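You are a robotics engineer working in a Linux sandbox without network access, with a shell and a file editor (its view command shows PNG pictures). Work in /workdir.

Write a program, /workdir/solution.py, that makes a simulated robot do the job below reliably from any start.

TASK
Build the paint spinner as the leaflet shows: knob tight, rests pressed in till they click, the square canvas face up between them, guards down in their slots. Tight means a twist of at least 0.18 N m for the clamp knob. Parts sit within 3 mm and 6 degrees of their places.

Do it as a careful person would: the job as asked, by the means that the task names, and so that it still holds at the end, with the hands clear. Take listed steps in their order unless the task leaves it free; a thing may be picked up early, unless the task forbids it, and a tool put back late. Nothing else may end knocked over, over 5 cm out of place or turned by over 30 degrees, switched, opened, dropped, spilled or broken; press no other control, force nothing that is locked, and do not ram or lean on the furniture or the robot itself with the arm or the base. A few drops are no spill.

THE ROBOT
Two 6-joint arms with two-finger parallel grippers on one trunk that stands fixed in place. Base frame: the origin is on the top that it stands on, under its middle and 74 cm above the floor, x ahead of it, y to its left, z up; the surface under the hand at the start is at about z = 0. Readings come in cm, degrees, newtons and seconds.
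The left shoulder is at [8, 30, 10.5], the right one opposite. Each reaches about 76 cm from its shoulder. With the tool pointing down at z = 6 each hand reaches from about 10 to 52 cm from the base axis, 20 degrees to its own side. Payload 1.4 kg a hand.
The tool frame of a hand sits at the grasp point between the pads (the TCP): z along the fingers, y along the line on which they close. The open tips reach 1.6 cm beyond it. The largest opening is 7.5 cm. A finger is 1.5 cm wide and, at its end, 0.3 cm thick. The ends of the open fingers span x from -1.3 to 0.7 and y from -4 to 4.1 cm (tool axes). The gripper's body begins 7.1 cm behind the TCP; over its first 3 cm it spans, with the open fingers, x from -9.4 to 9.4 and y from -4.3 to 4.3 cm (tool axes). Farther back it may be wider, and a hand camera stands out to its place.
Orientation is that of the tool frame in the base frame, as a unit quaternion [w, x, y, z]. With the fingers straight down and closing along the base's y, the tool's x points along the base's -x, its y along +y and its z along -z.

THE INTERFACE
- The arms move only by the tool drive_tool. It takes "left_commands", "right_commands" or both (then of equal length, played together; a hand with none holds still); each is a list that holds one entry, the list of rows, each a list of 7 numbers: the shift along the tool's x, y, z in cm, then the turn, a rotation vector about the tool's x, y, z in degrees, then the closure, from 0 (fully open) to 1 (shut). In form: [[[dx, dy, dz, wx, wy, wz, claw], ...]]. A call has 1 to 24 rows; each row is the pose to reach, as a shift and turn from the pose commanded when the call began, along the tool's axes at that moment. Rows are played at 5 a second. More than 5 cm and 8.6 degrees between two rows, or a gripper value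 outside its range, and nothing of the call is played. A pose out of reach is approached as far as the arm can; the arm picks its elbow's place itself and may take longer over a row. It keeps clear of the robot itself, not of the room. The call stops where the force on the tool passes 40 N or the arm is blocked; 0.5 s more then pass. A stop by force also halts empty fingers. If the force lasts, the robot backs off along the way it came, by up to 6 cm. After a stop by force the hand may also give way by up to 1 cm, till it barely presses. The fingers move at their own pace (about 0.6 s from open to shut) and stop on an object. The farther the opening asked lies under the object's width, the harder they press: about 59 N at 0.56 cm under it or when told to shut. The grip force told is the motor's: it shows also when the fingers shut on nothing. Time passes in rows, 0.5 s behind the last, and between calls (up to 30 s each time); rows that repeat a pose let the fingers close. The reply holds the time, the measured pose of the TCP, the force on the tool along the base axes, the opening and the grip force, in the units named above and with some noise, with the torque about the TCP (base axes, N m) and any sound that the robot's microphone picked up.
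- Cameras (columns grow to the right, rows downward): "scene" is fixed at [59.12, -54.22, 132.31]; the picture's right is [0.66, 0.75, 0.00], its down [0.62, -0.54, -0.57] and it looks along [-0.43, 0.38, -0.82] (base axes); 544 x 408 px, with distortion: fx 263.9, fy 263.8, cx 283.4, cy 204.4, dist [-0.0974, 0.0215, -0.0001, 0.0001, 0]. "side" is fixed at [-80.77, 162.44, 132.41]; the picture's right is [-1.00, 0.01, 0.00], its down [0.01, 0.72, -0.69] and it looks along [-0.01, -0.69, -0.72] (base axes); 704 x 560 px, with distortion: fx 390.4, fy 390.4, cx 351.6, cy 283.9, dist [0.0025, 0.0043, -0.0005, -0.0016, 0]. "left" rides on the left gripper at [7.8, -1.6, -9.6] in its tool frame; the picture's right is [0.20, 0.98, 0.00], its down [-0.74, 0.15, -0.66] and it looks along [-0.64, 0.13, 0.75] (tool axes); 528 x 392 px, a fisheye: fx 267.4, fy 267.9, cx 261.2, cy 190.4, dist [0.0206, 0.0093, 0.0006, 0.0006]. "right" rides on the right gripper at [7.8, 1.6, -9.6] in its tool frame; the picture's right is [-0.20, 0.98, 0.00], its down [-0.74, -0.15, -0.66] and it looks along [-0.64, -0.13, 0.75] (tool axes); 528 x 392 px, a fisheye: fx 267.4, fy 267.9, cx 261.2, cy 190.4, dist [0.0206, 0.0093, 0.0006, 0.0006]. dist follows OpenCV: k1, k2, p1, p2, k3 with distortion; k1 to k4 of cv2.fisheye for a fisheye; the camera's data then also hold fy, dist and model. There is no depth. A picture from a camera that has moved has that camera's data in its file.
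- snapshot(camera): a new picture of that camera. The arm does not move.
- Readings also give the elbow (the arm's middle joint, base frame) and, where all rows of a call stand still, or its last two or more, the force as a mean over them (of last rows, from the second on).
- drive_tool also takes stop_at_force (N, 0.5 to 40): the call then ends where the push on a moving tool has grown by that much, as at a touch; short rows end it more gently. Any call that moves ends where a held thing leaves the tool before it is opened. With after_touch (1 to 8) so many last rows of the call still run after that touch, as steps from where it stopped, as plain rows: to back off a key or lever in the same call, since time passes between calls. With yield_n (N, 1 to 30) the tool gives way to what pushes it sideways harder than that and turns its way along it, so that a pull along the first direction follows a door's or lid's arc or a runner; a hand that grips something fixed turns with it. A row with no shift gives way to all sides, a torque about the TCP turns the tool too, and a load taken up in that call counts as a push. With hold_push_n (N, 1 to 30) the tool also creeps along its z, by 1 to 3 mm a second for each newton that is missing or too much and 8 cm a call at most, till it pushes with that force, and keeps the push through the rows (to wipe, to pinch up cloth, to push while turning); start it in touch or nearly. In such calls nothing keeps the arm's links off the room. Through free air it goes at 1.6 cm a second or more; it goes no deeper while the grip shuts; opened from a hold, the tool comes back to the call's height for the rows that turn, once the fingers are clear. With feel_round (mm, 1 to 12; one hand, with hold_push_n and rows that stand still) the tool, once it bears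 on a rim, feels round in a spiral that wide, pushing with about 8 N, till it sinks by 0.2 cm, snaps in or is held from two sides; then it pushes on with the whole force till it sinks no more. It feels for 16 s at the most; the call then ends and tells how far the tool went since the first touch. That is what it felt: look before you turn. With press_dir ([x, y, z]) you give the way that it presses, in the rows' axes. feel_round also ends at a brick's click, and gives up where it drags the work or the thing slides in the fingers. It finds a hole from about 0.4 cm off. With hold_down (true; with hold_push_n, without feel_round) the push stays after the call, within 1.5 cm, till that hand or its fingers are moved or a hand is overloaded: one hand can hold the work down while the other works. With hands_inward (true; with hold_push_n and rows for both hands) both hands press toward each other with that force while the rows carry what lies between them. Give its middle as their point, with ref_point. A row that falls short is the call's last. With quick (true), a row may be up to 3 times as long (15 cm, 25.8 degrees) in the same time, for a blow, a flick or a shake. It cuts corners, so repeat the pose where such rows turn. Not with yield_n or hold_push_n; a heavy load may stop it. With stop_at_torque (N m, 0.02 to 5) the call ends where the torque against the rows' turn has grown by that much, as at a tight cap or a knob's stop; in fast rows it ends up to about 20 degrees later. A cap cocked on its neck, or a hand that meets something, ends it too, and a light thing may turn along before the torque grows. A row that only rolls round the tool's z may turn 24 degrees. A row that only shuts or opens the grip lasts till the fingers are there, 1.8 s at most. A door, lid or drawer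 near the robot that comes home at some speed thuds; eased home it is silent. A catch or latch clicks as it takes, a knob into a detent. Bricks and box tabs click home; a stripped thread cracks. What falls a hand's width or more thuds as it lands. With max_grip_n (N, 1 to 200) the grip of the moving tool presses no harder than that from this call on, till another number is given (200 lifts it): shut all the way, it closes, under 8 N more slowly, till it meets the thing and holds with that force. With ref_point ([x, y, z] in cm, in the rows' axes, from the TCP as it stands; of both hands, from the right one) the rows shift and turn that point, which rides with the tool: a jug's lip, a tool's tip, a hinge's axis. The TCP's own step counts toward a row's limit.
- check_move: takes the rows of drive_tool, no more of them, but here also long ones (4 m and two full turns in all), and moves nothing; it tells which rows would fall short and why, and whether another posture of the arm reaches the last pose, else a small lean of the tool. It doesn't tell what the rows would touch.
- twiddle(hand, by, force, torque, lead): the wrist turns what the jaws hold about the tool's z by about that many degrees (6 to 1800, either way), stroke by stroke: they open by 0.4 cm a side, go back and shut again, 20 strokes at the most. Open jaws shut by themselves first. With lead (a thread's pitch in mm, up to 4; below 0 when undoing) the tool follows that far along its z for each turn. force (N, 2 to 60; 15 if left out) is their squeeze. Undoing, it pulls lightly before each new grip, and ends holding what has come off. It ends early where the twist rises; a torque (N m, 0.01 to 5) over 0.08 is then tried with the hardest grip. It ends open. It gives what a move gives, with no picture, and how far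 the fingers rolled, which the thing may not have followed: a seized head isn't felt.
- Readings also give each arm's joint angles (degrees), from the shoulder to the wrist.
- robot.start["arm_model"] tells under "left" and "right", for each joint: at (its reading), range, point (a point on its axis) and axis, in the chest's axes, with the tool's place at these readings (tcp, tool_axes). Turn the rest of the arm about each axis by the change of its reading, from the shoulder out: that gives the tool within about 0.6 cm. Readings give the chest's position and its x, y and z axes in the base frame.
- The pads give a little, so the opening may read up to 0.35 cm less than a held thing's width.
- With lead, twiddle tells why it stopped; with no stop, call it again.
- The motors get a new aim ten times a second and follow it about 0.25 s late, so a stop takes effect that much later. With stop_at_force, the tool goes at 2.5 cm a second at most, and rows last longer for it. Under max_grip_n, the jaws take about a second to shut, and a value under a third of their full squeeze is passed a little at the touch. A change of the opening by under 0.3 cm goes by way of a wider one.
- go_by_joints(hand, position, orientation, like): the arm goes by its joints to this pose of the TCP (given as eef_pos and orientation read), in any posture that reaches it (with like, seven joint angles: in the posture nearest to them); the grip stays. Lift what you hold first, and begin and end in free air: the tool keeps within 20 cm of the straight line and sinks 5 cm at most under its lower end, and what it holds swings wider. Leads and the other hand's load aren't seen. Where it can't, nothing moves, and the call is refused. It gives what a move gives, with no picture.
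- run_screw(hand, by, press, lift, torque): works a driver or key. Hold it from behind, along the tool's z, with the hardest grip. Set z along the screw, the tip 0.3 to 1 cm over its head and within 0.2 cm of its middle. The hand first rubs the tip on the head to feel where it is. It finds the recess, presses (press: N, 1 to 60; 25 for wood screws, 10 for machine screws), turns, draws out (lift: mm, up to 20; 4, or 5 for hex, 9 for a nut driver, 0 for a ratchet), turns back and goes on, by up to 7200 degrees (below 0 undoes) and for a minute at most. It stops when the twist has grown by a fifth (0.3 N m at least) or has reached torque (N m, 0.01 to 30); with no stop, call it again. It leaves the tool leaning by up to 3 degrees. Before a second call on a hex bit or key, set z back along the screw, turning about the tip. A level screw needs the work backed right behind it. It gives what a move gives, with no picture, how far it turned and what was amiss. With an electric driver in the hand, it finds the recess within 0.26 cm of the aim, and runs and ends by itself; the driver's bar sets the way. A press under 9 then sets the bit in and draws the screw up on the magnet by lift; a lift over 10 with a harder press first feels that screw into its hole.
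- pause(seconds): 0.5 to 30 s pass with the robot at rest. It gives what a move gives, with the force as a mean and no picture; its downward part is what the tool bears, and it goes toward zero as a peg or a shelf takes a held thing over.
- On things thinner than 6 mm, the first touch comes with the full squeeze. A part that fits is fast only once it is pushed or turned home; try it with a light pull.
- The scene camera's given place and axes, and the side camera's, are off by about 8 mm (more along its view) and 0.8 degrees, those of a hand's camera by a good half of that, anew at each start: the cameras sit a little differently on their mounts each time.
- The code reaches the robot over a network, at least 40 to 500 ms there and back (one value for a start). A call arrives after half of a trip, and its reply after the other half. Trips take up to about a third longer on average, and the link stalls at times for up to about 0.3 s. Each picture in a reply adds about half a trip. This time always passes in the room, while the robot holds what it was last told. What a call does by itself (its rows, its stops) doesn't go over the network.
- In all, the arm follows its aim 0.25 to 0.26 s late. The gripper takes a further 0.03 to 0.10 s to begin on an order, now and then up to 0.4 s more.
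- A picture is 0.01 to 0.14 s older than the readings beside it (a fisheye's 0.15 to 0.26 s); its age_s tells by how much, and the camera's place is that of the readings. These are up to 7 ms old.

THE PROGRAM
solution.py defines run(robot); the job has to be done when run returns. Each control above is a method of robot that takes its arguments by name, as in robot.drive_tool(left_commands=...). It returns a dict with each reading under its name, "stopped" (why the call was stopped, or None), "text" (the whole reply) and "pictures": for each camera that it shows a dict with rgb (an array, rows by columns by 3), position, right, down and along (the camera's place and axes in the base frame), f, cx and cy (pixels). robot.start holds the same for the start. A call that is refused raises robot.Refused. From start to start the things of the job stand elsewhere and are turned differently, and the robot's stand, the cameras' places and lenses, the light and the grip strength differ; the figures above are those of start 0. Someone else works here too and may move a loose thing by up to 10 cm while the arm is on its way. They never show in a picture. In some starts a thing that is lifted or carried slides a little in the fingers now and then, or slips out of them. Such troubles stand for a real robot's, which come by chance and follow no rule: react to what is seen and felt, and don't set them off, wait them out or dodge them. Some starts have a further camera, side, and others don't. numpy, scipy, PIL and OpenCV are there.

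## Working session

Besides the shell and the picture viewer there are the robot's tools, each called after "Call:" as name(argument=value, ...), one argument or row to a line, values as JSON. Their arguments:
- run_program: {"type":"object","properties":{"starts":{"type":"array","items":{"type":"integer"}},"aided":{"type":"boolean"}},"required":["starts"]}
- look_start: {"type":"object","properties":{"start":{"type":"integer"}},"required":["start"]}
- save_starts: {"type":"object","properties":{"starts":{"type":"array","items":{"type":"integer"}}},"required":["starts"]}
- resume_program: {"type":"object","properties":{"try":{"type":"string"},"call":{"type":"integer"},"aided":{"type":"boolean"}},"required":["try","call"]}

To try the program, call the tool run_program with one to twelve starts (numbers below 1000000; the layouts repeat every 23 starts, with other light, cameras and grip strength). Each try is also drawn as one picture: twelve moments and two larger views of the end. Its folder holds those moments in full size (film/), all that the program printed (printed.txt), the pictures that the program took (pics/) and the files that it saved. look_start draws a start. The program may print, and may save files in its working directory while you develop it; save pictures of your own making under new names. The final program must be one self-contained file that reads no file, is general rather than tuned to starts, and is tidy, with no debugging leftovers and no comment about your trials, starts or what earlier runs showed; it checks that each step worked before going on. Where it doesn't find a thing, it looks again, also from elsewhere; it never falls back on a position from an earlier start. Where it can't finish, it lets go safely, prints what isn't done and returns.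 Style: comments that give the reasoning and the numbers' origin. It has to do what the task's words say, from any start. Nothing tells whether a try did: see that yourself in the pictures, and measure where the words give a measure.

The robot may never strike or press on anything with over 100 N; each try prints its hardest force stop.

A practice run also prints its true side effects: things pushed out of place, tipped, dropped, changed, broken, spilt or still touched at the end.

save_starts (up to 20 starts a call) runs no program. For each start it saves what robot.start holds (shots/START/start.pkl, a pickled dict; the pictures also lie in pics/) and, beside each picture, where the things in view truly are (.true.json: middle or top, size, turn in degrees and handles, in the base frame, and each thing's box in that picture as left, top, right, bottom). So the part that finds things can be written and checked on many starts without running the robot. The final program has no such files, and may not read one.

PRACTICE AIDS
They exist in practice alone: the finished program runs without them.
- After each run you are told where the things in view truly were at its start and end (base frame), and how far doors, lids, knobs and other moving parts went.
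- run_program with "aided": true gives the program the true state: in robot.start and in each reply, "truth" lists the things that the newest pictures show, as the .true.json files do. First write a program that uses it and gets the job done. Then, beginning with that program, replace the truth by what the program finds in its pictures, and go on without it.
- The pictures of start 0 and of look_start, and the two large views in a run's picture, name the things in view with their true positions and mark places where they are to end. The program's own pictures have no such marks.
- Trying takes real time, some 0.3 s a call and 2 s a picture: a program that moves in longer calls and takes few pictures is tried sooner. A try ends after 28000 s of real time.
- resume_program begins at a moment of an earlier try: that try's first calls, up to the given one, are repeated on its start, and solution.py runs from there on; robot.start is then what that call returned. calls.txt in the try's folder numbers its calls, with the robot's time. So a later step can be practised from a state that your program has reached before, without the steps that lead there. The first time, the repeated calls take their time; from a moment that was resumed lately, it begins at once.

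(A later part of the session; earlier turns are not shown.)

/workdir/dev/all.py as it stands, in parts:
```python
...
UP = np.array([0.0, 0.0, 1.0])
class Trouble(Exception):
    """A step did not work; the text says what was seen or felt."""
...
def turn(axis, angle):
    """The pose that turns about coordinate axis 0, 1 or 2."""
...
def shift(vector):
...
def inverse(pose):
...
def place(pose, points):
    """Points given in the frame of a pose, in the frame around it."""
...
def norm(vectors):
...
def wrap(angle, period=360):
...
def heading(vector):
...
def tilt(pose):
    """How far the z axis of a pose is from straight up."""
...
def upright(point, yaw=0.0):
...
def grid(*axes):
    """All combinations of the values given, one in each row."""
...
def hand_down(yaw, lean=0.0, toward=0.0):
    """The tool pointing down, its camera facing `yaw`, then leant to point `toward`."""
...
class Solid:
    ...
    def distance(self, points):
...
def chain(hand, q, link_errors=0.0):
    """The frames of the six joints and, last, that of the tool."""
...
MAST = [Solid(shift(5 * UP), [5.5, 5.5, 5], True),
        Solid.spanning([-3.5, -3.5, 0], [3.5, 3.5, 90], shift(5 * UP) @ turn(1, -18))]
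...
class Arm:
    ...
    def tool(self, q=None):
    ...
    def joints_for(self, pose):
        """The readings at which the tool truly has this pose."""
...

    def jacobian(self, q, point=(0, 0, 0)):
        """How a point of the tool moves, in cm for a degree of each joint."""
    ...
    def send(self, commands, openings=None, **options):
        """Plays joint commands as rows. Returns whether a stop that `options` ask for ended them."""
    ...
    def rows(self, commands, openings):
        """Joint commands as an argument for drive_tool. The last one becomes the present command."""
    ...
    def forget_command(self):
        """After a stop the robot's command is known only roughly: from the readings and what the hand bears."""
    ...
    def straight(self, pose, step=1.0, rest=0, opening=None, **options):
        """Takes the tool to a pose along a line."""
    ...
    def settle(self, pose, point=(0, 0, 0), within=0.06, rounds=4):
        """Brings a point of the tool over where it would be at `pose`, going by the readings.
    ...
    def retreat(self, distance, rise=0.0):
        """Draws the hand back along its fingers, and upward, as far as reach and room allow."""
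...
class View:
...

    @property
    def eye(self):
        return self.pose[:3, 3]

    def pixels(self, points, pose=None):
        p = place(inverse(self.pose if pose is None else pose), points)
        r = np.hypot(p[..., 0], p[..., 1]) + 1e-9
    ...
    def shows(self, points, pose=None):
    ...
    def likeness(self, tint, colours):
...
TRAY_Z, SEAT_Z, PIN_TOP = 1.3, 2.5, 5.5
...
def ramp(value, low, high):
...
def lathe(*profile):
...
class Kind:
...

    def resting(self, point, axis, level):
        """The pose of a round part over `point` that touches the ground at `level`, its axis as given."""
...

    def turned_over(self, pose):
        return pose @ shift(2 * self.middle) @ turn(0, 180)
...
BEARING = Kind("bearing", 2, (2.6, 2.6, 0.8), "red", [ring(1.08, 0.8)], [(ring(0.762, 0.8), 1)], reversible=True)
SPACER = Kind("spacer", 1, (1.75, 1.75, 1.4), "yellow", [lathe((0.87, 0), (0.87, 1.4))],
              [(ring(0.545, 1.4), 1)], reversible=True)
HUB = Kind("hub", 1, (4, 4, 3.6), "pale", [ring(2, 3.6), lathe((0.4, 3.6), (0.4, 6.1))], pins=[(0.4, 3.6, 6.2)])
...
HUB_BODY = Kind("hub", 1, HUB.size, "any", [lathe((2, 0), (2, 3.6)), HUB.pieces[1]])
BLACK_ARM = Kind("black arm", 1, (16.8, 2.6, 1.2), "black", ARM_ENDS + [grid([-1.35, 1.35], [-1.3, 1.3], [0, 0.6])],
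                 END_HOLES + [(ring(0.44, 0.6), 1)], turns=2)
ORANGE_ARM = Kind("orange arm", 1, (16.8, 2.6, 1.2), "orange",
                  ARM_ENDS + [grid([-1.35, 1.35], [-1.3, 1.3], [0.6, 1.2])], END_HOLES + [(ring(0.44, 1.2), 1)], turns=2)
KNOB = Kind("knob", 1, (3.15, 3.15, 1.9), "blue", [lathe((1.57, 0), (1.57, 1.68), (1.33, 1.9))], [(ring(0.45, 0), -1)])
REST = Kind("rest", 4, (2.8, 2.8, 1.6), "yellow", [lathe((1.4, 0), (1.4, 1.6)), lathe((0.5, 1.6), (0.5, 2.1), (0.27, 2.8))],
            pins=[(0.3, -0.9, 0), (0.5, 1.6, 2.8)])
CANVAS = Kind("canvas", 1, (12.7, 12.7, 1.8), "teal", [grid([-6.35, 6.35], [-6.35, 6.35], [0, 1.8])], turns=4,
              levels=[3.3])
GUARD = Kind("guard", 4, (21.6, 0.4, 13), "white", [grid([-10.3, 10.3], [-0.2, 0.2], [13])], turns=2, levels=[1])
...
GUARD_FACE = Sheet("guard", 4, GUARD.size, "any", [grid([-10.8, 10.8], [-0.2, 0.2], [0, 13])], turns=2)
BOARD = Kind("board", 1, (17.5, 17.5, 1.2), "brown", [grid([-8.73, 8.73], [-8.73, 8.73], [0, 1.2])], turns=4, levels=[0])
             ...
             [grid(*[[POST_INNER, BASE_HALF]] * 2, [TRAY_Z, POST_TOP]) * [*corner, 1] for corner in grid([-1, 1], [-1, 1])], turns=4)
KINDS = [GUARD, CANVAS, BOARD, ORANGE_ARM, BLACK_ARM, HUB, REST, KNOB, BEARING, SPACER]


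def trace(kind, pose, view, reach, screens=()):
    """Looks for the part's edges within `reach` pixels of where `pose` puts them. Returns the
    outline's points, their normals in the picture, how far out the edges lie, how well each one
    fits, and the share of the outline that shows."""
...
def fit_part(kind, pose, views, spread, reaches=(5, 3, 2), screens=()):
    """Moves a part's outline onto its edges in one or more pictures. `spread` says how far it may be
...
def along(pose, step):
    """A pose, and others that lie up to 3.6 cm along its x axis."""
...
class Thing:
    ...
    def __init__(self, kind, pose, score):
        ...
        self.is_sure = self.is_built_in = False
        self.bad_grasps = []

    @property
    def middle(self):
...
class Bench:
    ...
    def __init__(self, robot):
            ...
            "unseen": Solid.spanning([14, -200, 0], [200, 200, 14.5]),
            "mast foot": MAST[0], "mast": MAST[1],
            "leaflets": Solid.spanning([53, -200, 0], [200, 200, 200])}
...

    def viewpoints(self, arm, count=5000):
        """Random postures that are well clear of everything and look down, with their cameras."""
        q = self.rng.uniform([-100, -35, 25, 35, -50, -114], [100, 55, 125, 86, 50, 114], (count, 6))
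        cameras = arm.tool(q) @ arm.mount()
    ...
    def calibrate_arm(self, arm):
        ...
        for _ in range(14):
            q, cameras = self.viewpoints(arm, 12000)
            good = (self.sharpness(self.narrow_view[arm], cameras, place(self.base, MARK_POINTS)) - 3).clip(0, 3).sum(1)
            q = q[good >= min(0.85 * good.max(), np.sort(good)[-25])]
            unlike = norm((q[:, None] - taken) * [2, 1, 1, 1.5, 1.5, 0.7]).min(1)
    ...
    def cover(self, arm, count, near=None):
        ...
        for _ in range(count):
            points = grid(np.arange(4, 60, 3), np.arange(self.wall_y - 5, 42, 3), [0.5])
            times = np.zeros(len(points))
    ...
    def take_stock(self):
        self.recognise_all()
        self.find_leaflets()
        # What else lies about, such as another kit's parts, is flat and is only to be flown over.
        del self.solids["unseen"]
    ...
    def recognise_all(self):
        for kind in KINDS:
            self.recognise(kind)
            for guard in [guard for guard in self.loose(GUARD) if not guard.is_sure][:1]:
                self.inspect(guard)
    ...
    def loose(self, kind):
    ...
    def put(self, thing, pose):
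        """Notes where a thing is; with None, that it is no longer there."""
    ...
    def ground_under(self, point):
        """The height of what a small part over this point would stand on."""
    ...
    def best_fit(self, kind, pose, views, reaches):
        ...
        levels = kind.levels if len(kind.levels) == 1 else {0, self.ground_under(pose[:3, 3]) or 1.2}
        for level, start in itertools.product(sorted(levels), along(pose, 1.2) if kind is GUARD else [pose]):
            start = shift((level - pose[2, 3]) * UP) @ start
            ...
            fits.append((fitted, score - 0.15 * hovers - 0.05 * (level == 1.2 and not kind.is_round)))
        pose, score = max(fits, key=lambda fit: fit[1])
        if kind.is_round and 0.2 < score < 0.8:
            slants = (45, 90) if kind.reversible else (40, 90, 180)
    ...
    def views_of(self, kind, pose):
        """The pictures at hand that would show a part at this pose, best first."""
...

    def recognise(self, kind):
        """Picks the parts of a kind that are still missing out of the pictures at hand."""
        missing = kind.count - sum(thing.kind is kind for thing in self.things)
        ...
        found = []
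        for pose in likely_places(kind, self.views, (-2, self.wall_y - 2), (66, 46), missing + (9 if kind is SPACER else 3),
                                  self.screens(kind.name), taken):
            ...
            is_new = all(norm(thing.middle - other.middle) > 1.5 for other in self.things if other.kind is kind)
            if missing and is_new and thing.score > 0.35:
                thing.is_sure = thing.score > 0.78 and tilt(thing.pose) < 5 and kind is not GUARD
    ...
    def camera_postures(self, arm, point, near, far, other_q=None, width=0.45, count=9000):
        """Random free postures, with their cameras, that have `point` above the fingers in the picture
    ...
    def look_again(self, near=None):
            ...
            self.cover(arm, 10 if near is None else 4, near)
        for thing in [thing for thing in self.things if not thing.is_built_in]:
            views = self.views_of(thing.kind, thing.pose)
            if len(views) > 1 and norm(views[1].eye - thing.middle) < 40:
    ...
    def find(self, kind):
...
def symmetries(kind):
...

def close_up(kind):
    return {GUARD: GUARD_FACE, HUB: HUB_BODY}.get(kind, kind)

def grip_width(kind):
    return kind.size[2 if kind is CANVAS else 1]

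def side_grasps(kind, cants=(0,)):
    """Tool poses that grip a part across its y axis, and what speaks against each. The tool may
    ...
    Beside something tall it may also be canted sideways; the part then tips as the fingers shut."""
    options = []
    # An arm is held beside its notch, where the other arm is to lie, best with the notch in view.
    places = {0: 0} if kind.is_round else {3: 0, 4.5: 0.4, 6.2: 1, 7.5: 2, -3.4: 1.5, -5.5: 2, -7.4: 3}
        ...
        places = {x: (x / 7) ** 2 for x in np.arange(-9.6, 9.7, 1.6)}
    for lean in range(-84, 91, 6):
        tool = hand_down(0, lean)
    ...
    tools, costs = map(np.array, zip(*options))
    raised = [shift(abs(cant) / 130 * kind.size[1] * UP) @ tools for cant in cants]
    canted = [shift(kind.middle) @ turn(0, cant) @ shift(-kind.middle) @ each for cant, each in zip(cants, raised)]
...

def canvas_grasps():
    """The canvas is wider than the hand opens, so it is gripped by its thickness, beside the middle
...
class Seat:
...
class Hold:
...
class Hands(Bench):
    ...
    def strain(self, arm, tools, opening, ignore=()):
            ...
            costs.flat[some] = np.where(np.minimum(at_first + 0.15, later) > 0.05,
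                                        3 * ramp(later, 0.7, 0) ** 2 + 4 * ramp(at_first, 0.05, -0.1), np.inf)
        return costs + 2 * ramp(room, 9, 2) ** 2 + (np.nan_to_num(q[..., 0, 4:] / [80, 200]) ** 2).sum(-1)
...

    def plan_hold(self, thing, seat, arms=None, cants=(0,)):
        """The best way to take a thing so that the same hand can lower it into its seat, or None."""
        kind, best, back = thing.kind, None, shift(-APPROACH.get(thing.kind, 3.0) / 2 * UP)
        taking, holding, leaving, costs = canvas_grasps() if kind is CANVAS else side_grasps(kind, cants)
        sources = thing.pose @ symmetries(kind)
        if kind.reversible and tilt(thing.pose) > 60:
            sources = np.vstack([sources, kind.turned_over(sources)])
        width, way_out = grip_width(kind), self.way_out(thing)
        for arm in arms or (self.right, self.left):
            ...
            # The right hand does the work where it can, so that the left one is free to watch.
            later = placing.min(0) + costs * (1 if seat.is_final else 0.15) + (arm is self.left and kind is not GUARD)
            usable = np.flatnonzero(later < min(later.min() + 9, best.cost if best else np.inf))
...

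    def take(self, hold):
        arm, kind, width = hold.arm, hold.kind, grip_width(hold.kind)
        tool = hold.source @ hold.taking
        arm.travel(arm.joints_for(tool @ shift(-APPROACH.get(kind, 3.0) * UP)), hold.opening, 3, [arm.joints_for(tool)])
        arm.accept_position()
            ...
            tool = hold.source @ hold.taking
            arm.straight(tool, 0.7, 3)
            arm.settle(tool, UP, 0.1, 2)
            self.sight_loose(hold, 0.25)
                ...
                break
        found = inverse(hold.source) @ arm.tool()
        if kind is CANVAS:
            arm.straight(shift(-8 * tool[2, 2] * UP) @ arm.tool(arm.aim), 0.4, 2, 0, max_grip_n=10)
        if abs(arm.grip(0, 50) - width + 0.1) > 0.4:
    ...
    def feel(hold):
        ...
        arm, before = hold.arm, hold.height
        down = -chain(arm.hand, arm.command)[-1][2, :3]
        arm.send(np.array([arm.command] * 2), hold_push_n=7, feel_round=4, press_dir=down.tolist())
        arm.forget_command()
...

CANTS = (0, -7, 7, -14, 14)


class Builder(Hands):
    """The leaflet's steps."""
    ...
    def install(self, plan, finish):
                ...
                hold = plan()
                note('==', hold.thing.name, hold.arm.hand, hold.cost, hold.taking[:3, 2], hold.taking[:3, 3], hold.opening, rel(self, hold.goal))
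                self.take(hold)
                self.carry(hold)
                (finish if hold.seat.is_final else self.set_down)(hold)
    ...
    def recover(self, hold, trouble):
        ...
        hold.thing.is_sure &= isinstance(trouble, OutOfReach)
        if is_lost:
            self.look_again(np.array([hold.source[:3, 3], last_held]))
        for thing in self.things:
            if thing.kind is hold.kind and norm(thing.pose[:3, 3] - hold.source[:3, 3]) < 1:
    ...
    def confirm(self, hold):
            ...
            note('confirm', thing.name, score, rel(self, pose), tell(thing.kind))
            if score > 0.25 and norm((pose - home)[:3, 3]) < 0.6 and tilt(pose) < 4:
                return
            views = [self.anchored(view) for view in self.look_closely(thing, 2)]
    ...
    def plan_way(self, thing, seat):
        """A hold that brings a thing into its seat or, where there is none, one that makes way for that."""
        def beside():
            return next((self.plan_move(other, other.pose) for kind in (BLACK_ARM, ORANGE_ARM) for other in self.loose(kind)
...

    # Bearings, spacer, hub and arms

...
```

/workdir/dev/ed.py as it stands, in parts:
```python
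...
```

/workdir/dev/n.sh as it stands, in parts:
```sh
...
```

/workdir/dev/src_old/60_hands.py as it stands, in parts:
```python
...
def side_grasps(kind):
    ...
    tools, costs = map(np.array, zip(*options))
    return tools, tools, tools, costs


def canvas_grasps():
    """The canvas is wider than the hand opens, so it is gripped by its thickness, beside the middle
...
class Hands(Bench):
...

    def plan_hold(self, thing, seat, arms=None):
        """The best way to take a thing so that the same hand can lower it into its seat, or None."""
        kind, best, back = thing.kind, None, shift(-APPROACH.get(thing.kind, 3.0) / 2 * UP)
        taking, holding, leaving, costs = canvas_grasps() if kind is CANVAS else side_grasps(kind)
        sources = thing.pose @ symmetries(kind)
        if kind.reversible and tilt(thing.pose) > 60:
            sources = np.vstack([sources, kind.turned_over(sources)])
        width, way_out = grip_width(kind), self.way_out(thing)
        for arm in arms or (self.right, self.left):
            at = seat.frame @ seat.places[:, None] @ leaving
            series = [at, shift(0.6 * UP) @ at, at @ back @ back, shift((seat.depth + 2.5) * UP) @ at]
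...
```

View /workdir/dev/a.png

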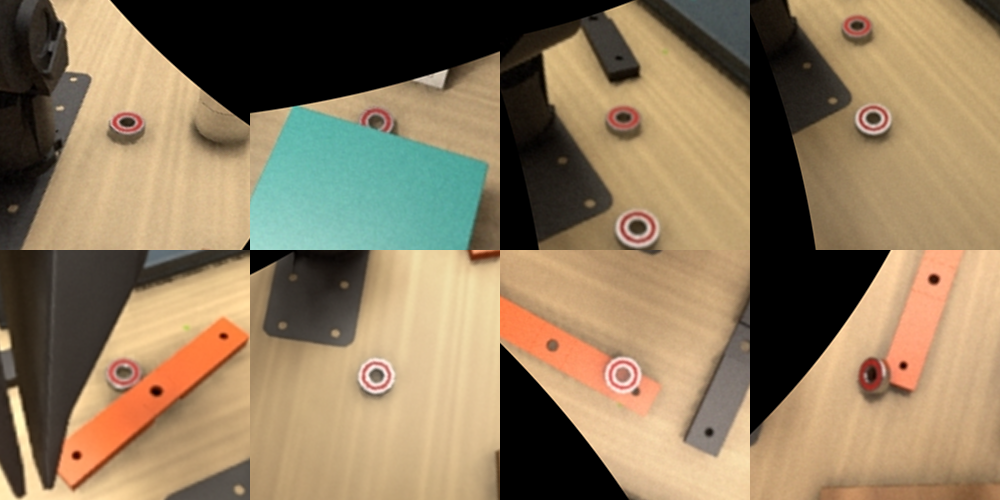

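```bash
cd /workdir && for s in 69 71 80; do grep -E "==|sight |gripped" runs/024_start$s/notes.txt | head -12 | cut -c1-150; done; cat > dev/t20.py <<'EOF'
from lib import *
for s in (69,71,80,82):
    b=state('024_start%d'%s,100)
    for t in b.loose(BEARING):
        seat=Seat(b, None, shift(SEAT_Z * UP) @ symmetries(BEARING), 3)
        print(s,t.middle)
        for c in (.3,-.1,-.5):
            b.left.caution=b.right.caution=c; t0=time.time()
            for arm in b.arms:
                h=b.plan_hold(t,seat,[arm])
                if h: print('  ',c,arm.hand,round(h.cost,1),h.taking[:3,2],h.opening,(h.source@h.taking)[:3,2],arm.joints_for(h.source@h.taking).round(),round(time.time()-t0,1))
EOF
cd dev && python3 t20.py
```

```text
[93 230s] == bearing 123 right 8.77 [-0.59  0.1  -0.8 ] [-0.06 -0.19  1.97] 3.7 (0.00 0.00 2.50 t0.0 y-90.0)
[96 266s] sight bearing 1.0 [-0.02 -0.05  0.03]
[99 271s] sight bearing 0.98 [0.01 0.04 0.  ]
[100 273s] gripped 2.48 [ 0.12  0.   -0.   -0.   -0.02  0.  ]
[116 306s] == bearing 131 right 9.54 [ 0.1  -0.24 -0.96] [-0.23  0.4   2.02] 3.2 (0.00 0.00 2.50 t0.0 y15.0)
[119 321s] sight bearing 0.87 [-0.01  0.19 -0.07]
[123 327s] sight bearing 0.88 [ 0.36  0.04 -0.03]
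[127 333s] sight bearing 0.91 [ 0.03  0.07 -0.06]
[101 271s] == bearing 123 right 9.67 [-0.41 -0.22 -0.89] [0.14 0.43 2.11] 3.2 (0.00 0.00 2.50 t0.0 y75.0)
[103 278s] sight bearing 0.76 [ 0.12 -0.19  0.27]
[106 282s] sight bearing 0.71 [0.08 0.03 0.14]
[94 254s] == bearing 123 right 1.78 [ 0.21  0.   -0.98] [-0.31  0.    1.82] 3.7 (-0.00 0.00 2.50 t0.0 y0.0)
[97 292s] sight bearing 0.75 [0.01 0.15 0.01]
[108 319s] == bearing 123 right 8.1 [ 0.21  0.   -0.98] [-0.31  0.    1.82] 3.7 (-0.00 0.00 2.50 t0.0 y0.0)
[111 334s] sight bearing 0.79 [ 0.21 -0.06  0.03]
[122 362s] == bearing 123 right 8.81 [ 0.21  0.24 -0.95] [-0.31 -0.41  2.05] 3.7 (-0.00 0.00 2.50 t0.0 y0.0)
[124 371s] sight bearing 0.81 [-0.18  0.02  0.18]
[127 376s] sight bearing 0.79 [ 0.1  -0.05 -0.  ]
[143 414s] == bearing 141 right 0.36 [ 0.21  0.   -0.98] [-0.31  0.    1.82] 4.8 (-0.00 0.00 2.50 t0.0 y0.0)
[146 428s] sight bearing 0.68 [ 0.1  -0.06  0.04]
[150 435s] sight bearing 0.58 [ 0.06 -0.   -0.  ]
[151 437s] gripped 2.4 [ 0.02 -0.   -0.07  0.    0.03  0.  ]
[179 488s] == spacer 130 right 0.0 [ 0.1   0.   -0.99] [-0.3   0.    1.95] 3.95 (-0.00 0.00 3.30 t0.0 y0.0)
69 [ 13.96 -25.91   0.39]
   -0.5 right 5.5 [-0.5   0.   -0.87] 3.7 [ 0.   -0.5  -0.87] [ 63.   1. 143.  66.  16. -23.] 0.7
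69 [ 51.33 -40.01   0.4 ]
   0.3 right 4.5 [ 0.31  0.   -0.95] 4.800000000000001 [ 0.31 -0.   -0.95] [-13.  38.  78.  48.  -1. -12.] 0.5
   -0.1 right 4.5 [ 0.31  0.   -0.95] 4.800000000000001 [ 0.31 -0.   -0.95] [-13.  38.  78.  48.  -1. -12.] 0.5
   -0.5 right 4.5 [ 0.31  0.   -0.95] 4.800000000000001 [ 0.31 -0.   -0.95] [-13.  38.  78.  48.  -1. -12.] 0.5
71 [ 12.07 -33.9    0.4 ]
71 [  8.24 -42.16   0.4 ]
   0.3 right 2.1 [-0.41  0.   -0.91] 4.800000000000001 [-0.11  0.39 -0.91] [-78.   8. 131.  63.   1.  -3.] 0.6
   -0.1 right 1.7 [-0.21  0.   -0.98] 4.800000000000001 [ 0.05  0.2  -0.98] [-89.  -6. 139.  57.  -4.  14.] 0.5
   -0.5 right 0.7 [-0.21  0.   -0.98] 4.800000000000001 [ 0.05  0.2  -0.98] [-89.  -6. 139.  57.  -4.  14.] 0.5
80 [ 18.46 -22.05   0.39]
   0.3 right 1.8 [ 0.21  0.   -0.98] 3.7 [ 0.21  0.   -0.98] [ 31. -26. 149.  48.   6.  33.] 0.5
   -0.1 right 1.8 [ 0.21  0.   -0.98] 3.7 [ 0.21  0.   -0.98] [ 31. -26. 149.  48.   6.  33.] 0.5
   -0.5 right 1.8 [ 0.21  0.   -0.98] 3.7 [ 0.21  0.   -0.98] [ 31. -26. 149.  48.   6.  33.] 0.5
80 [ 11.52 -41.92   0.4 ]
   0.3 right 0.3 [ 0.  0. -1.] 4.800000000000001 [ 0. -0. -1.] [-51. -22. 147.  55.   0. -49.] 0.4
   -0.1 right 0.2 [ 0.1   0.   -0.99] 4.800000000000001 [ 0.1  -0.   -0.99] [-57. -26. 149.  55.  -5. -55.] 0.4
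   -0.5 right 0.1 [ 0.1   0.   -0.99] 4.800000000000001 [ 0.1  -0.03 -0.99] [-59. -25. 149.  53.  -4. -41.] 0.4
82 [ 18.36 -18.42   1.6 ]
   0.3 left 3.7 [ 0.67  0.   -0.74] 4.800000000000001 [ 0.17 -0.65 -0.74] [-75.  26. 102.  10.   1.  -5.] 0.1
   0.3 right 0.0 [ 0.1   0.   -0.99] 4.800000000000001 [ 0.1   0.03 -0.99] [ 39. -16. 140.  51.   3.  21.] 0.5
   -0.1 left 3.7 [ 0.67  0.   -0.74] 4.800000000000001 [ 0.17 -0.65 -0.74] [-75.  26. 102.  10.   1.  -5.] 0.1
   -0.1 right 0.0 [ 0.1   0.   -0.99] 4.800000000000001 [ 0.1   0.03 -0.99] [ 39. -16. 140.  51.   3.  21.] 0.5
   -0.5 left 3.7 [ 0.67  0.   -0.74] 4.800000000000001 [ 0.17 -0.65 -0.74] [-75.  26. 102.  10.   1.  -5.] 0.1
   -0.5 right 0.0 [ 0.1   0.   -0.99] 4.800000000000001 [ 0.09  0.05 -0.99] [ 41. -15. 139.  50.   2.   8.] 0.5
82 [ 16.13 -32.24   1.13]
```

```bash
cd /workdir && sh dev/n.sh 024_start75 316 480 | cut -c1-130 | head -40; grep -h "confirm .* arm" runs/02[234]*/notes.txt | awk '{print $4,$7,$10,$11}' | tr '\n' ';'; cat > dev/t20.py <<'EOF'
from lib import *
run='024_start75'
b=state(run,320); V=run_views(run,b,318,400); b.views=list(V.values())
W=b.base@inverse(upright([*b.truth['spinner base'][-1]['centre'][:2],0],b.truth['spinner base'][-1]['yaw']+90))
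P=W@upright([3.8,-4.8,0],-176); print(P[:3,3],b.loose(ORANGE_ARM)[0].middle)
vs=[v for v in b.views if v.shows(P[:3,3])]; print([v.n for v in vs], list(V))
ims=[]
for v in vs[:6]:
    im,to=rect(v,P[:3,3],14,330); wire(im,to,MAST[0]); wire(im,to,MAST[1]); ims.append(im)
mosaic(ims,3)
EOF
cd dev && python3 t20.py
```

```text
316 cross 0.84 (0.00 -0.04 6.39 t0.1 y30.4) | bla -0.0,0.0 z6.5 y-149 t0
316 confirm black arm 116 0.83 (0.00 -0.04 6.39 t0.1 y30.4) | bla -0.0,0.0 z6.5 y-149 t0
316 CHECKPOINT done black arm
316 == orange arm 145 right 0.63 [-0.1 0. -0.99] [2.86 0. 1.91] 4.8 (0.00 -0.04 6.45 t0.0 y-59.6)
318 sight orange arm 0.04 [0.44 0.07 0.08]
318 TROUBLE Lost('the orange arm is no longer where it was')
330 guard 0.85* 0.78* 0.75* 0.62* 0.28 0.61 0.51
337 measure guard 152 0.51 [ 0.11 -0.08 -0. 0.38 0.32 0.38]
337 measure guard 153 0.29 [-0.2 -0.13 0.06 0.15 -0.19 -0.21]
337 measure guard 154 0.49 [ 0.01 0.14 -0.02 1.22 -0.24 -0.41]
337 measure guard 155 0.34 [3.93 0.07 0.05 0.59 0.05 0.42]
343 measure guard 152 0.41 [ 0.09 -0.42 0.06 -1.41 -0.51 -0.92]
343 measure guard 153 0.18 [ 0.39 -0.48 0.07 0.19 -0.63 -1.2 ]
343 measure guard 154 0.29 [ 0.4 -0.18 0.03 0.74 0.82 -0.26]
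343 measure guard 155 0.4 [ 4.09 -0.23 0. -0.25 0.04 -0.55]
352 guard 0.29 0.16 0.09 0.77*
352 measure guard 152 0.59 [-1.25 -0.01 0.02 0.33 0.28 0.76]
352 measure guard 154 0.46 [-0.17 0.31 0.03 2.3 0.64 0.86]
352 measure guard 155 0.51 [ 0.34 -0.04 -0.01 0.22 0.25 0.82]
352 measure guard 162 0.58 [0.08 0.22 0. 0.43 0.1 0.14]
352 orange arm 0.00 0.22 0.10 0.23
352 rest 0.82*
352 orange arm 0.00 0.22 0.10 0.23
352 orange arm 0.00 0.22 0.10 0.23
396 guard 0.93* 0.93* 0.94* 0.92*
403 measure guard 178 0.42 [ 0.34 0.36 -0.02 1.43 0.59 -0.04]
403 measure guard 176 0.65 [0.53 0.21 0. 0.65 0.53 0.12]
403 measure guard 177 0.57 [0.48 0.22 0.01 0.96 1.12 0.56]
403 measure guard 179 0.3 [ 0.25 0. 0.01 0.1 -0.19 -0.69]
403 canvas 0.79* 0.13 0.23 0.19
403 board 0.54* 0.18 0.15 0.23
403 orange arm 0.00 0.22 0.10 0.09
403 rest 0.90* 0.90* 0.87* 0.89*
403 knob 0.88*
403 orange arm 0.00 0.22 0.10 0.09
444 guard 0.92* 0.87* 0.92* 0.89*
450 measure guard 203 0.15 [0.09 0.46 0.07 1.35 0.14 0.17]
450 measure guard 201 0.49 [-0.12 -0.61 0. -3.5 0.37 0.22]
450 measure guard 204 0.33 [3.85 1. 0.04 3.28 0.07 0.63]
450 measure guard 202 0.55 [ 0.13 0.2 -0.02 0.21 0.13 0.44]
black 0.75 6.40 t0.3;black 0.83 6.41 t0.2;orange 0.74 6.44 t0.3;black 0.83 6.39 t0.1;black 0.73 6.45 t0.1;orange 0.77 6.46 t0.1;black 0.8 6.42 t0.3;orange 0.83 6.43 t0.3;black 0.84 6.40 t0.1;orange 0.77 6.75 t0.3;black 0.81 6.42 t0.2;orange 0.91 6.40 t0.3;black 0.7 6.42 t0.2;orange 0.79 6.47 t0.1;[ 1.44 -5.08  0.  ] [ 9.54 -8.49  0.59]
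[324, 326, 330, 337, 339, 349, 355, 359, 361, 366, 372, 382, 393] [318, 324, 326, 328, 330, 332, 334, 337, 339, 341, 343, 347, 349, 352, 355, 357, 359, 361, 364, 366, 368, 370, 372, 375, 378, 380, 382, 384, 386, 388, 391, 393, 396, 399]
```

View /workdir/dev/a.png

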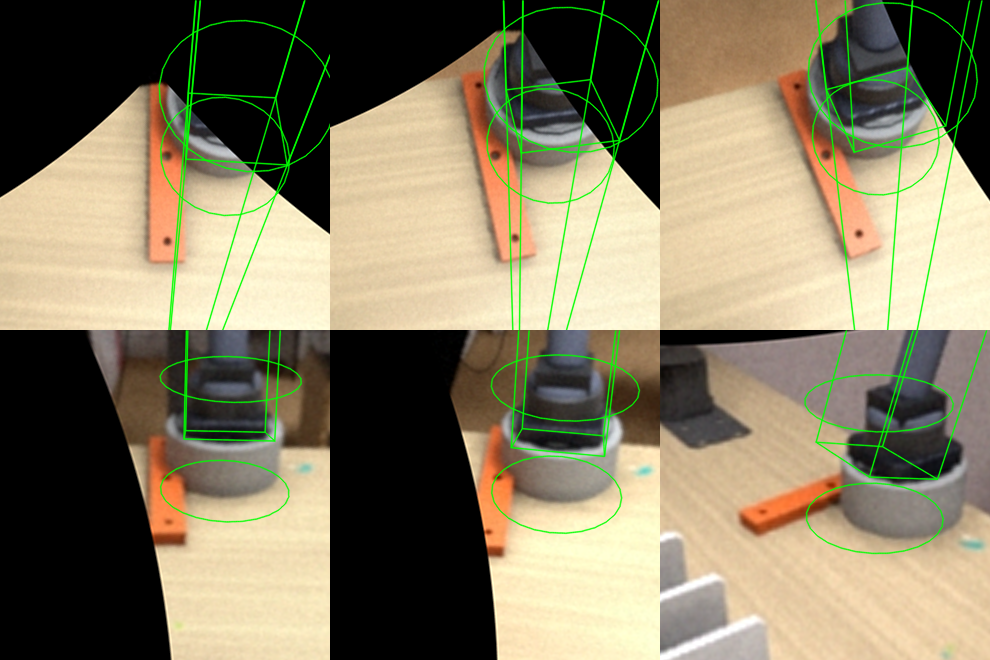

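```bash
cd /workdir && sh dev/n.sh 024_start91 186 330 | grep -E "hub|TROUBLE" | cut -c1-130 | head -20; cat > dev/t20.py <<'EOF'
from lib import *
run='024_start91'
b=state(run,190); V=run_views(run,b,194,280); b.views=list(V.values())
W=b.base@inverse(upright([*b.truth['spinner base'][-1]['centre'][:2],0],b.truth['spinner base'][-1]['yaw']+90))
T=[t for v in b.views for t in v.truth if t['name']=='spinner hub']; print(T[0],T[-1])
p=place(W,np.array(T[-1]['centre'])); print(p,place(inverse(b.base),p))
vs=sorted([v for v in b.views if v.shows(p)],key=lambda v:norm(v.eye-p)); print([(v.n,round(norm(v.eye-p))) for v in vs])
ims=[rect(v,p,6,250)[0] for v in vs[:8]]
ims+=[(v.likeness('pale',im.astype(np.float32))*255).astype(np.uint8) for v,im in zip(vs[:4],ims)]
mosaic(ims,4)
EOF
cd dev && python3 t20.py
```

```text
186 == hub 120 right 0.03 [ 0.1 0. -0.99] [-0.45 0. 3.35] 6.2 (0.00 0.00 2.85 t0.0 y45.0)
188 sight hub 0.57 [ 0.15 0.27 -0.03]
190 sight hub 0.56 [-0.11 -0.06 0.16]
193 TROUBLE Lost('(right hand): the held thing left the tool
210 hub 0.18 0.36* 0.11 0.04
221 inspect hub 144 0.34 [35.15 -7.65 2.69] 98.56
221 hub 0.13 0.04 0.15 0.09
221 hub 0.13 0.04 0.15 0.09
270 hub 0.45* 0.11 0.17 0.06
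278 inspect hub 171 0.35 [35.37 -8.09 3.1 ] 0.02
278 hub 0.11 0.15 0.11 0.15
328 hub 0.11 0.33 0.14 0.15
328 hub 0.11 0.33 0.14 0.15
328 hub 0.11 0.33 0.14 0.15
328 TROUBLE Trouble('no hub is to be seen')
328 hub 0.11 0.33 0.14 0.15
328 hub 0.11 0.33 0.14 0.15
{'name': 'spinner hub', 'centre': [34.7, -9.3, 3.2], 'size': [4.0, 4.0, 6.2], 'yaw': -176.0, 'tilt': 122, 'foot_top_z': [-0.2, 6.7]} {'name': 'spinner hub', 'centre': [34.7, -9.3, 3.2], 'size': [4.0, 4.0, 6.2], 'yaw': -176.0, 'tilt': 122, 'foot_top_z': [-0.2, 6.7]}
[35.38 -8.93  3.2 ] [-3.3 -0.6  3.2]
[(214, 16), (221, 16), (217, 17), (273, 17), (276, 17), (278, 17), (206, 23), (210, 26), (200, 27), (204, 28), (227, 28), (202, 29), (234, 29), (223, 30), (252, 38), (268, 41), (225, 41), (255, 48)]
```

View /workdir/dev/a.png

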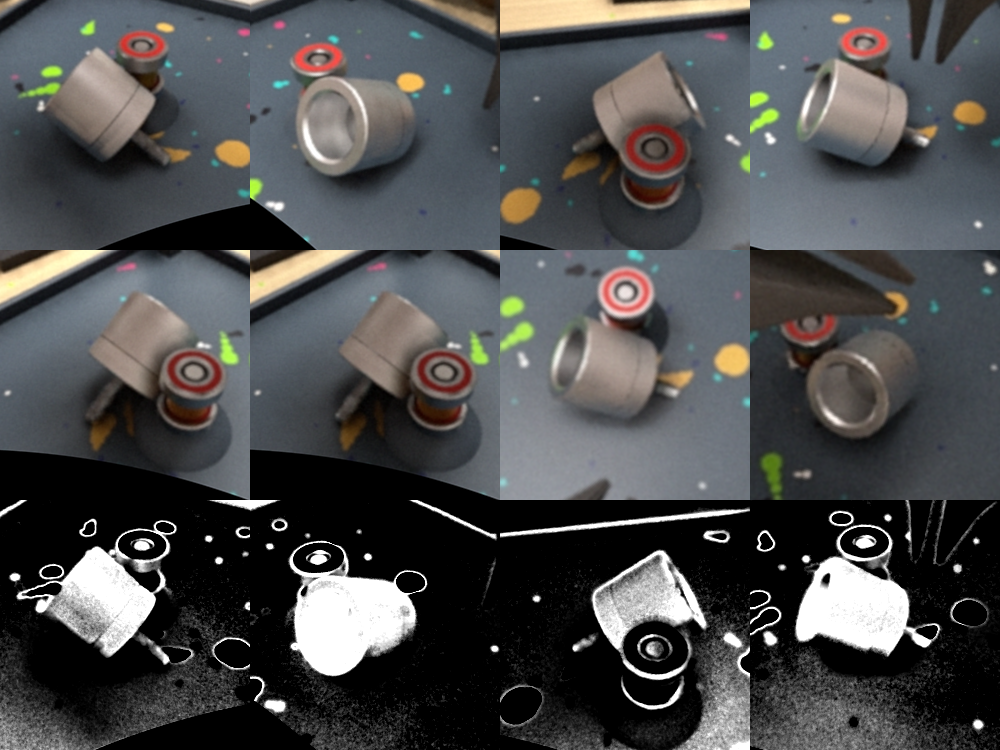

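```bash
cd /workdir && cat > dev/e1.py <<'EOF'
from ed import edit
edit(40,
('    def resting(self', '    def turned_over'),
'''    def resting(self, points, yaws, slants):
        """Poses of a round part that has its middle over points of the ground and its axis slanted toward the yaws."""
        hull = lathe(*[(radius, z) for radius, *ends in [(self.size[0] / 2, 0, self.size[2]), *self.pins] for z in ends])
        poses = turn(2, yaws) @ turn(1, slants) @ shift(-self.middle)
        return shift(points - place(poses, hull)[..., 2:].min(-2) * UP) @ poses

''',
'''KINDS = [GUARD, CANVAS, BOARD, ORANGE_ARM, BLACK_ARM, HUB, REST, KNOB, BEARING, SPACER]
''','''KINDS = [GUARD, CANVAS, BOARD, ORANGE_ARM, BLACK_ARM, HUB, REST, KNOB, BEARING, SPACER]


def close_up(kind):
    return {GUARD: GUARD_FACE, HUB: HUB_BODY}.get(kind, kind)
''')
edit(50,
'''        self.bad_grasps = []
''','''        self.bad_grasps, self.times_moved = [], 0
''',
'"mast foot": MAST[0]','"foot of mast": MAST[0]',
'''            q, cameras = self.viewpoints(arm, 12000)
''','''            q, cameras = self.camera_postures(arm, self.base[:3, 3], 28, 48, width=0.6, count=20000)
''',
'min(0.85 * good.max(), np.sort(good)[-25])','0.85 * good.max()',
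'def viewpoints(self, arm, count=5000):','def viewpoints(self, arm):',
'114], (count, 6))','114], (5000, 6))',
'np.arange(4, 60, 3), np.arange(self.wall_y - 5','np.arange(4 if near is None else -2, 60, 3), np.arange(self.wall_y - 5',
('        if kind.is_round and 0.2 < score < 0.8:','        pose, score = max(fits, key=lambda fit: fit[1])\n        return kind.turned'),
'''        if kind.is_round and 0.08 < score < 0.8:
            # Outside the tray, a part that is over something may lean on it.
            level = self.ground_under(pose[:3, 3])
            ground = np.r_[pose[:2, 3], level if level == TRAY_Z else 0.3 * pose[2, 3]]
            ways = grid([42, 90, 125, 180], range(0, 360, 45))[:12 if kind.reversible else 25]
            for start in kind.resting(ground, ways[:, 1], ways[:, 0]):
                fit = fit_part(close_up(kind), start, views, [0.7, 0.7, 0.7, 20, 20, 1], reaches, screens)
                if fit[1] > score + 0.06 and place(fit[0], kind.middle)[2] > kind.middle[2] - 0.2:
                    fits.append(fit)
''',
'''    def recognise(self, kind):
        """Picks the parts of a kind that are still missing out of the pictures at hand."""''',
'''    def recognise(self, kind, least=0.35):
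        """Picks the parts of a kind that are still missing out of the pictures at hand, if they score at `least` so much."""''',
'(-2, self.wall_y - 2), (66, 46)','(-9, self.wall_y - 2), (66, 46)',
'thing.score > 0.35:','thing.score > least:',
'along(pose, 1.2) if kind is GUARD else [pose]','along(pose, 1.2) if kind.turns == 2 else [pose]',
('''        for thing in [thing for thing in self.things if not thing.is_built_in]:
            views = self''','        self.recognise_all()\n\n    def find('),
'''        # Parts that lean are hard to make out from afar, so they are not given up for that.
        for thing in [thing for thing in self.things if not thing.is_built_in and tilt(thing.pose) < 8]:
            views, screens = self.views_of(thing.kind, thing.pose)[:4], self.screens(thing.kind.name)
            if len(views) > 1 and norm(views[1].eye - thing.middle) < 40:
                if fit_part(thing.kind, thing.pose, views, [0.2, 0.2, 0.05, 0.1, 0.1, 1], (3, 2), screens)[1] < 0.4:
                    self.put(thing, None)
''',
'''                self.recognise(kind)
        raise Trouble(f"no''','''                self.recognise(kind, 0.15)
        raise Trouble(f"no''')
edit(60,
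('def close_up(kind):','def grip_width'),'',
('def side_grasps(','    options = []\n    # An arm'),
'''def side_grasps(kind, leans=range(-84, 91, 6)):
    """Tool poses that grip a part across its y axis, and what speaks against each. The tool may
    lean about that axis, since the wrist's stop rules out an upright tool far from the shoulder."""
''',
'    for lean in range(-84, 91, 6):','    for lean in leans:',
('    raised = [shift(abs(cant)','def canvas_grasps'),'    return tools, tools, tools, costs\n\n\n',
'3 * ramp(later, 0.7, 0) ** 2','12 * ramp(later, 0.7, 0) ** 2',
'arms=None, cants=(0,)):','arms=None):',
'''        taking, holding, leaving, costs = canvas_grasps() if kind is CANVAS else side_grasps(kind, cants)
        sources = thing.pose @ symmetries(kind)
        if kind.reversible and tilt(thing.pose) > 60:
            sources = np.vstack([sources, kind.turned_over(sources)])
''','''        taking, holding, leaving, costs = canvas_grasps() if kind is CANVAS else side_grasps(kind)
        sources = thing.pose @ symmetries(kind)
        if tilt(thing.pose) > 60 and kind.reversible:
            sources = np.vstack([sources, kind.turned_over(sources)])
        elif tilt(thing.pose) > 60:
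            taking, holding, leaving, costs = side_grasps(kind, range(-180, 180, 10))
''',
'costs * (1 if seat.is_final else 0.15)','(costs if seat.is_final else 0.15 * costs.clip(max=12))',
('    def take(self, hold):','        tool = hold.source @ hold.taking\n        arm.travel'),
'''    def reach_for(self, hold):
        """Brings the fingers round a part, steering by the hand's own camera."""
        arm, kind = hold.arm, hold.kind
''',
'''            arm.straight(tool, 0.7, 3)
            arm.settle(tool, UP, 0.1, 2)''','''            if arm.straight(tool, 0.7, 3, stop_at_force=22):
                raise Trouble(f"the fingers meet something beside the {kind.name}")
            arm.settle(tool, UP, 0.1, 2)''',
'''        found = inverse(hold.source) @ arm.tool()
        if kind is CANVAS:
            arm.straight(shift(-8 * tool[2, 2] * UP)''','''
    def drag(self, hold):
        """Presses the shut fingertips on a part and draws it along; their pads hold better than the ground does."""
        arm = hold.arm
        for way in (0 * UP, hold.way_out):
            arm.straight(shift(way) @ arm.tool(arm.aim), 0.4, 2, hold_push_n=4, press_dir=arm.down)
            note('drag', sense(arm), arm.tool()[:3, 3], [t['centre'] for t in REC.last_truth if t['name'] == TN[hold.kind.name]])
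        arm.forget_command()
        self.put(hold.thing, shift(hold.way_out) @ hold.source)
        arm.retreat(0, 3)

    def take(self, hold):
        arm, kind, width = hold.arm, hold.kind, grip_width(hold.kind)
        found = inverse(hold.source) @ arm.tool()
        if kind is CANVAS:
            arm.straight(shift(-8 * hold.taking[2, 2] * UP)''',
'''        down = -chain(arm.hand, arm.command)[-1][2, :3]
        arm.send(np.array([arm.command] * 2), hold_push_n=7, feel_round=4, press_dir=down.tolist())''',
'''        arm.send(np.array([arm.command] * 2), hold_push_n=7, feel_round=4, press_dir=arm.down)''')
edit(20,'''    def jacobian(self''','''    @property
    def down(self):
        """Straight down, in the axes of the next call's rows."""
        return (-chain(self.hand, self.command)[-1][2, :3]).tolist()

    def jacobian(self''')
edit(70,
'CANTS = (0, -7, 7, -14, 14)\n\n\n','',
'''hold.opening, rel(self, hold.goal))
                self.take(hold)
''','''hold.opening, hold.seat and rel(self, hold.goal))
                self.reach_for(hold)
                if not hold.seat:
                    self.drag(hold)
                    continue
                self.take(hold)
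''',
'''        if is_lost:
            self.look_again(''','''        if is_lost:
            self.put(hold.thing, None)
            self.look_again(''',
'''            if score > 0.25 and norm((pose - home)[:3, 3]) < 0.6 and tilt(pose) < 4:
''','''            # The smaller a part, the less its outline tells of its tilt.
            if score > 0.25 and norm((pose - home)[:3, 3]) < 0.7 and tilt(pose) < 3 + 25 / thing.kind.size.max():
''',
('        def beside():','    # Bearings, spacer'),
'''        direct, drag = functools.partial(self.plan_hold, thing, seat), functools.partial(self.plan_drag, thing)
        move = functools.partial(self.plan_move, thing, seat.frame @ seat.places[seat.costs.argmin()])
        fair = (6 if thing.kind.is_round else 12) + 3 * thing.times_moved
        # How near to itself the robot goes is known to half a cm. Asking for too much only makes it stop short.
        for caution, plan, bearable in ((0.3, direct, fair), (-0.1, direct, fair), (0.3, move, fair + tilt(thing.pose) / 10),
                                        (0.3, drag, 9), (-0.2, drag, 12), (-0.5, direct, 99), (-0.5, move, 99), (-0.5, drag, 99)):
            self.left.caution = self.right.caution = caution
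            hold = plan()
            if hold and hold.cost < bearable:
                thing.is_sure = plan is direct
                thing.times_moved += plan is not direct
                return hold
        raise Trouble(f"no hand can take the {thing.kind.name}")

    def room_for(self, thing, poses):
        """How far a thing would be from all others at each of these poses."""
        balls = thing.kind.balls()
        return np.min([(solid.distance(place(poses, balls[:, :3])) - balls[:, 3]).min(-1) for name, solid in self.solids.items()
                       if not name.startswith(("bench", "tray", "clutter", thing.name))], 0)

    def plan_move(self, thing, like):
        """A hold that lays a thing on a free spot where it can be taken anew: an arm before the robot and turned
        `like` a given pose, a round part in the tray. The bench stops the hand from turning a part that lies on its
        side by more than 70 degrees, but let go at a slant of up to 30 it rights itself. Or else it is left lying,
        with its top toward the robot."""
        if thing.kind.is_round:
            slants = [slant for slant in (-110, -90, -30, -20, 0, 20, 30, 90, 110) if abs(slant) < tilt(thing.pose) + 12]
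            x, y, yaw, slant = grid([-5, 5], [-5, 5], range(0, 360, 30), slants).T
            places = thing.kind.resting(place(self.base, np.c_[x, y, 0 * x + TRAY_Z]), yaw, slant)
            costs = np.abs(slant) / 18 + 1.5 * places[:, 0, 2] * (np.abs(slant) > 45)
        else:
            x, y, yaw = grid([17, 21, 25], range(-24, 13, 6), range(0, 360, 30)).T
            places = upright(np.c_[x, y, 0 * x], yaw)
            costs = np.abs(wrap(yaw - heading(like[:3, 0]), 180)) / 20
        gaps = self.room_for(thing, places)
        seat = Seat(self, None, inverse(self.base) @ places[gaps > 1.4], 1, (costs + 3 * ramp(gaps, 4, 1.4))[gaps > 1.4], False)
        return self.plan_hold(thing, seat) if len(seat.places) else None

    def plan_drag(self, thing):
        """A hold without a seat, for a part that the fingers cannot get round: it is to be drawn 6 cm away from its
        neighbours and the robot's feet. One that lies on its side would roll, unless that is along its axis."""
        ways, draw = place(turn(2, np.arange(0, 360, 15)), [6, 0, 0]), self.rng.uniform
        gaps = self.room_for(thing, shift(ways * np.linspace(0.2, 1, 5)[:, None, None]) @ thing.pose)
        feet = cdist(thing.middle + ways, [arm.foot for arm in self.arms]).min(1)
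        way = ways[(gaps.clip(max=2.5).mean(0) + 2 * gaps.min(0).clip(max=0.5) + feet.clip(max=14)
                    + 0.4 * np.abs(ways @ thing.pose[:3, 2])).argmax()]
        above = thing.middle + np.outer(np.arange(0, 5, 0.05), UP)
        tip = above[self.solids[thing.name].distance(above) < 0.5][-1]
        tools = shift(tip) @ hand_down(draw(-180, 180, 3000), draw(0, 55, 3000), draw(-180, 180, 3000)) @ shift(-1.5 * UP)
        series = np.stack([tools, tools @ shift(-3 * UP), *(shift(step) @ tools for step in (0 * UP, way / 2, way, way + 3 * UP))], 1)
        costs = np.array([self.strain(arm, series, 0.1, [thing.name]) + 8 * (1 + tools[:, 2, 2]) for arm in self.arms])
        i, j = np.unravel_index(costs.argmin(), costs.shape)
        return Hold(self.arms[i], thing, thing.pose, [inverse(thing.pose) @ tools[j]] * 3, 0.1, way, None, None, costs[i, j])

''')
EOF
cd dev && python3 e1.py && cat > t20.py <<'EOF'
from lib import *
for s,k in ((69,BEARING),(71,BEARING),(80,BEARING),(82,BEARING),(82,SPACER),(78,KNOB)):
    b=state('024_start%d'%s,100 if k is not KNOB else 999)
    for t in b.loose(k):
        t.times_moved=0
        if k is KNOB: b.put(t,KNOB.resting(np.array([40.87,-29.53,0]),5,90))
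        seat=Seat(b, None, shift((SEAT_Z if k is not KNOB else 8.45) * UP) @ symmetries(k), 3 if k is not KNOB else .6); t0=time.time()
        h=b.plan_way(t,seat)
        print(s,t.middle,b.right.caution,h.arm.hand,round(h.cost,1),'drag' if not h.seat else 'direct' if h.seat.is_final else 'move %s %s'%(h.goal[:3,3],h.goal[:3,2]),h.way_out,h.opening,(h.source@h.taking)[:3,2],h.arm.joints_for(h.source@h.taking).round(),round(time.time()-t0,1))
EOF
python3 t20.py
```

```text
69 [ 13.96 -25.91   0.39] 0.3 right 0.6 drag [1.55 5.8  0.  ] 0.1 [-0.27 -0.26 -0.93] [ 45.  -6. 141.  70.   3. -46.] 4.2
69 [ 51.33 -40.01   0.4 ] -0.2 right 10.1 drag [-1.55  5.8   0.  ] 0.1 [ 0.23 -0.24 -0.94] [ -7.  40.  73.  53.  16. -11.] 3.3
71 [ 12.07 -33.9    0.4 ] 0.3 right 0.8 drag [ 5.2 -3.   0. ] 0.1 [-0.2   0.36 -0.91] [-55.  -5. 142.  65.  -3.  25.] 3.9
71 [  8.24 -42.16   0.4 ] 0.3 right 2.4 direct [0. 0. 3.] 4.800000000000001 [-0.11  0.39 -0.91] [-78.   8. 131.  63.   1.  -3.] 0.6
80 [ 18.46 -22.05   0.39] 0.3 right 4.4 direct [0. 0. 3.] 3.7 [ 0.31  0.   -0.95] [ 35. -33. 152.  46.  10.  36.] 0.6
80 [ 11.52 -41.92   0.4 ] 0.3 right 0.6 direct [0. 0. 3.] 4.800000000000001 [ 0. -0. -1.] [-51. -22. 147.  55.   0. -49.] 0.3
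82 [ 18.36 -18.42   1.6 ] 0.3 right 0.0 direct [0. 0. 3.] 4.800000000000001 [ 0.1   0.03 -0.99] [ 39. -16. 140.  51.   3.  21.] 0.4
82 [ 16.13 -32.24   1.13] 0.3 right 0.0 drag [ 5.2 -3.   0. ] 0.1 [-0.02  0.01 -1.  ] [-26. -27. 145.  63.   1.  29.] 5.5
82 [ 32.7  -36.32   0.67] 0.3 right 8.2 move [ 34.01 -23.46   1.6 ] [ 0.3  -0.17  0.94] [0. 0. 3.] 3.95 [-0.26 -0.1  -0.96] [ -5.  27. 100.  67.   8. -29.] 3.8
78 [ 40.87 -29.53   1.58] 0.3 right 0.0 drag [ 5.2 -3.   0. ] 0.1 [ 0.06  0.08 -0.99] [-3. 25. 90. 63. -4.  9.] 3.6
```

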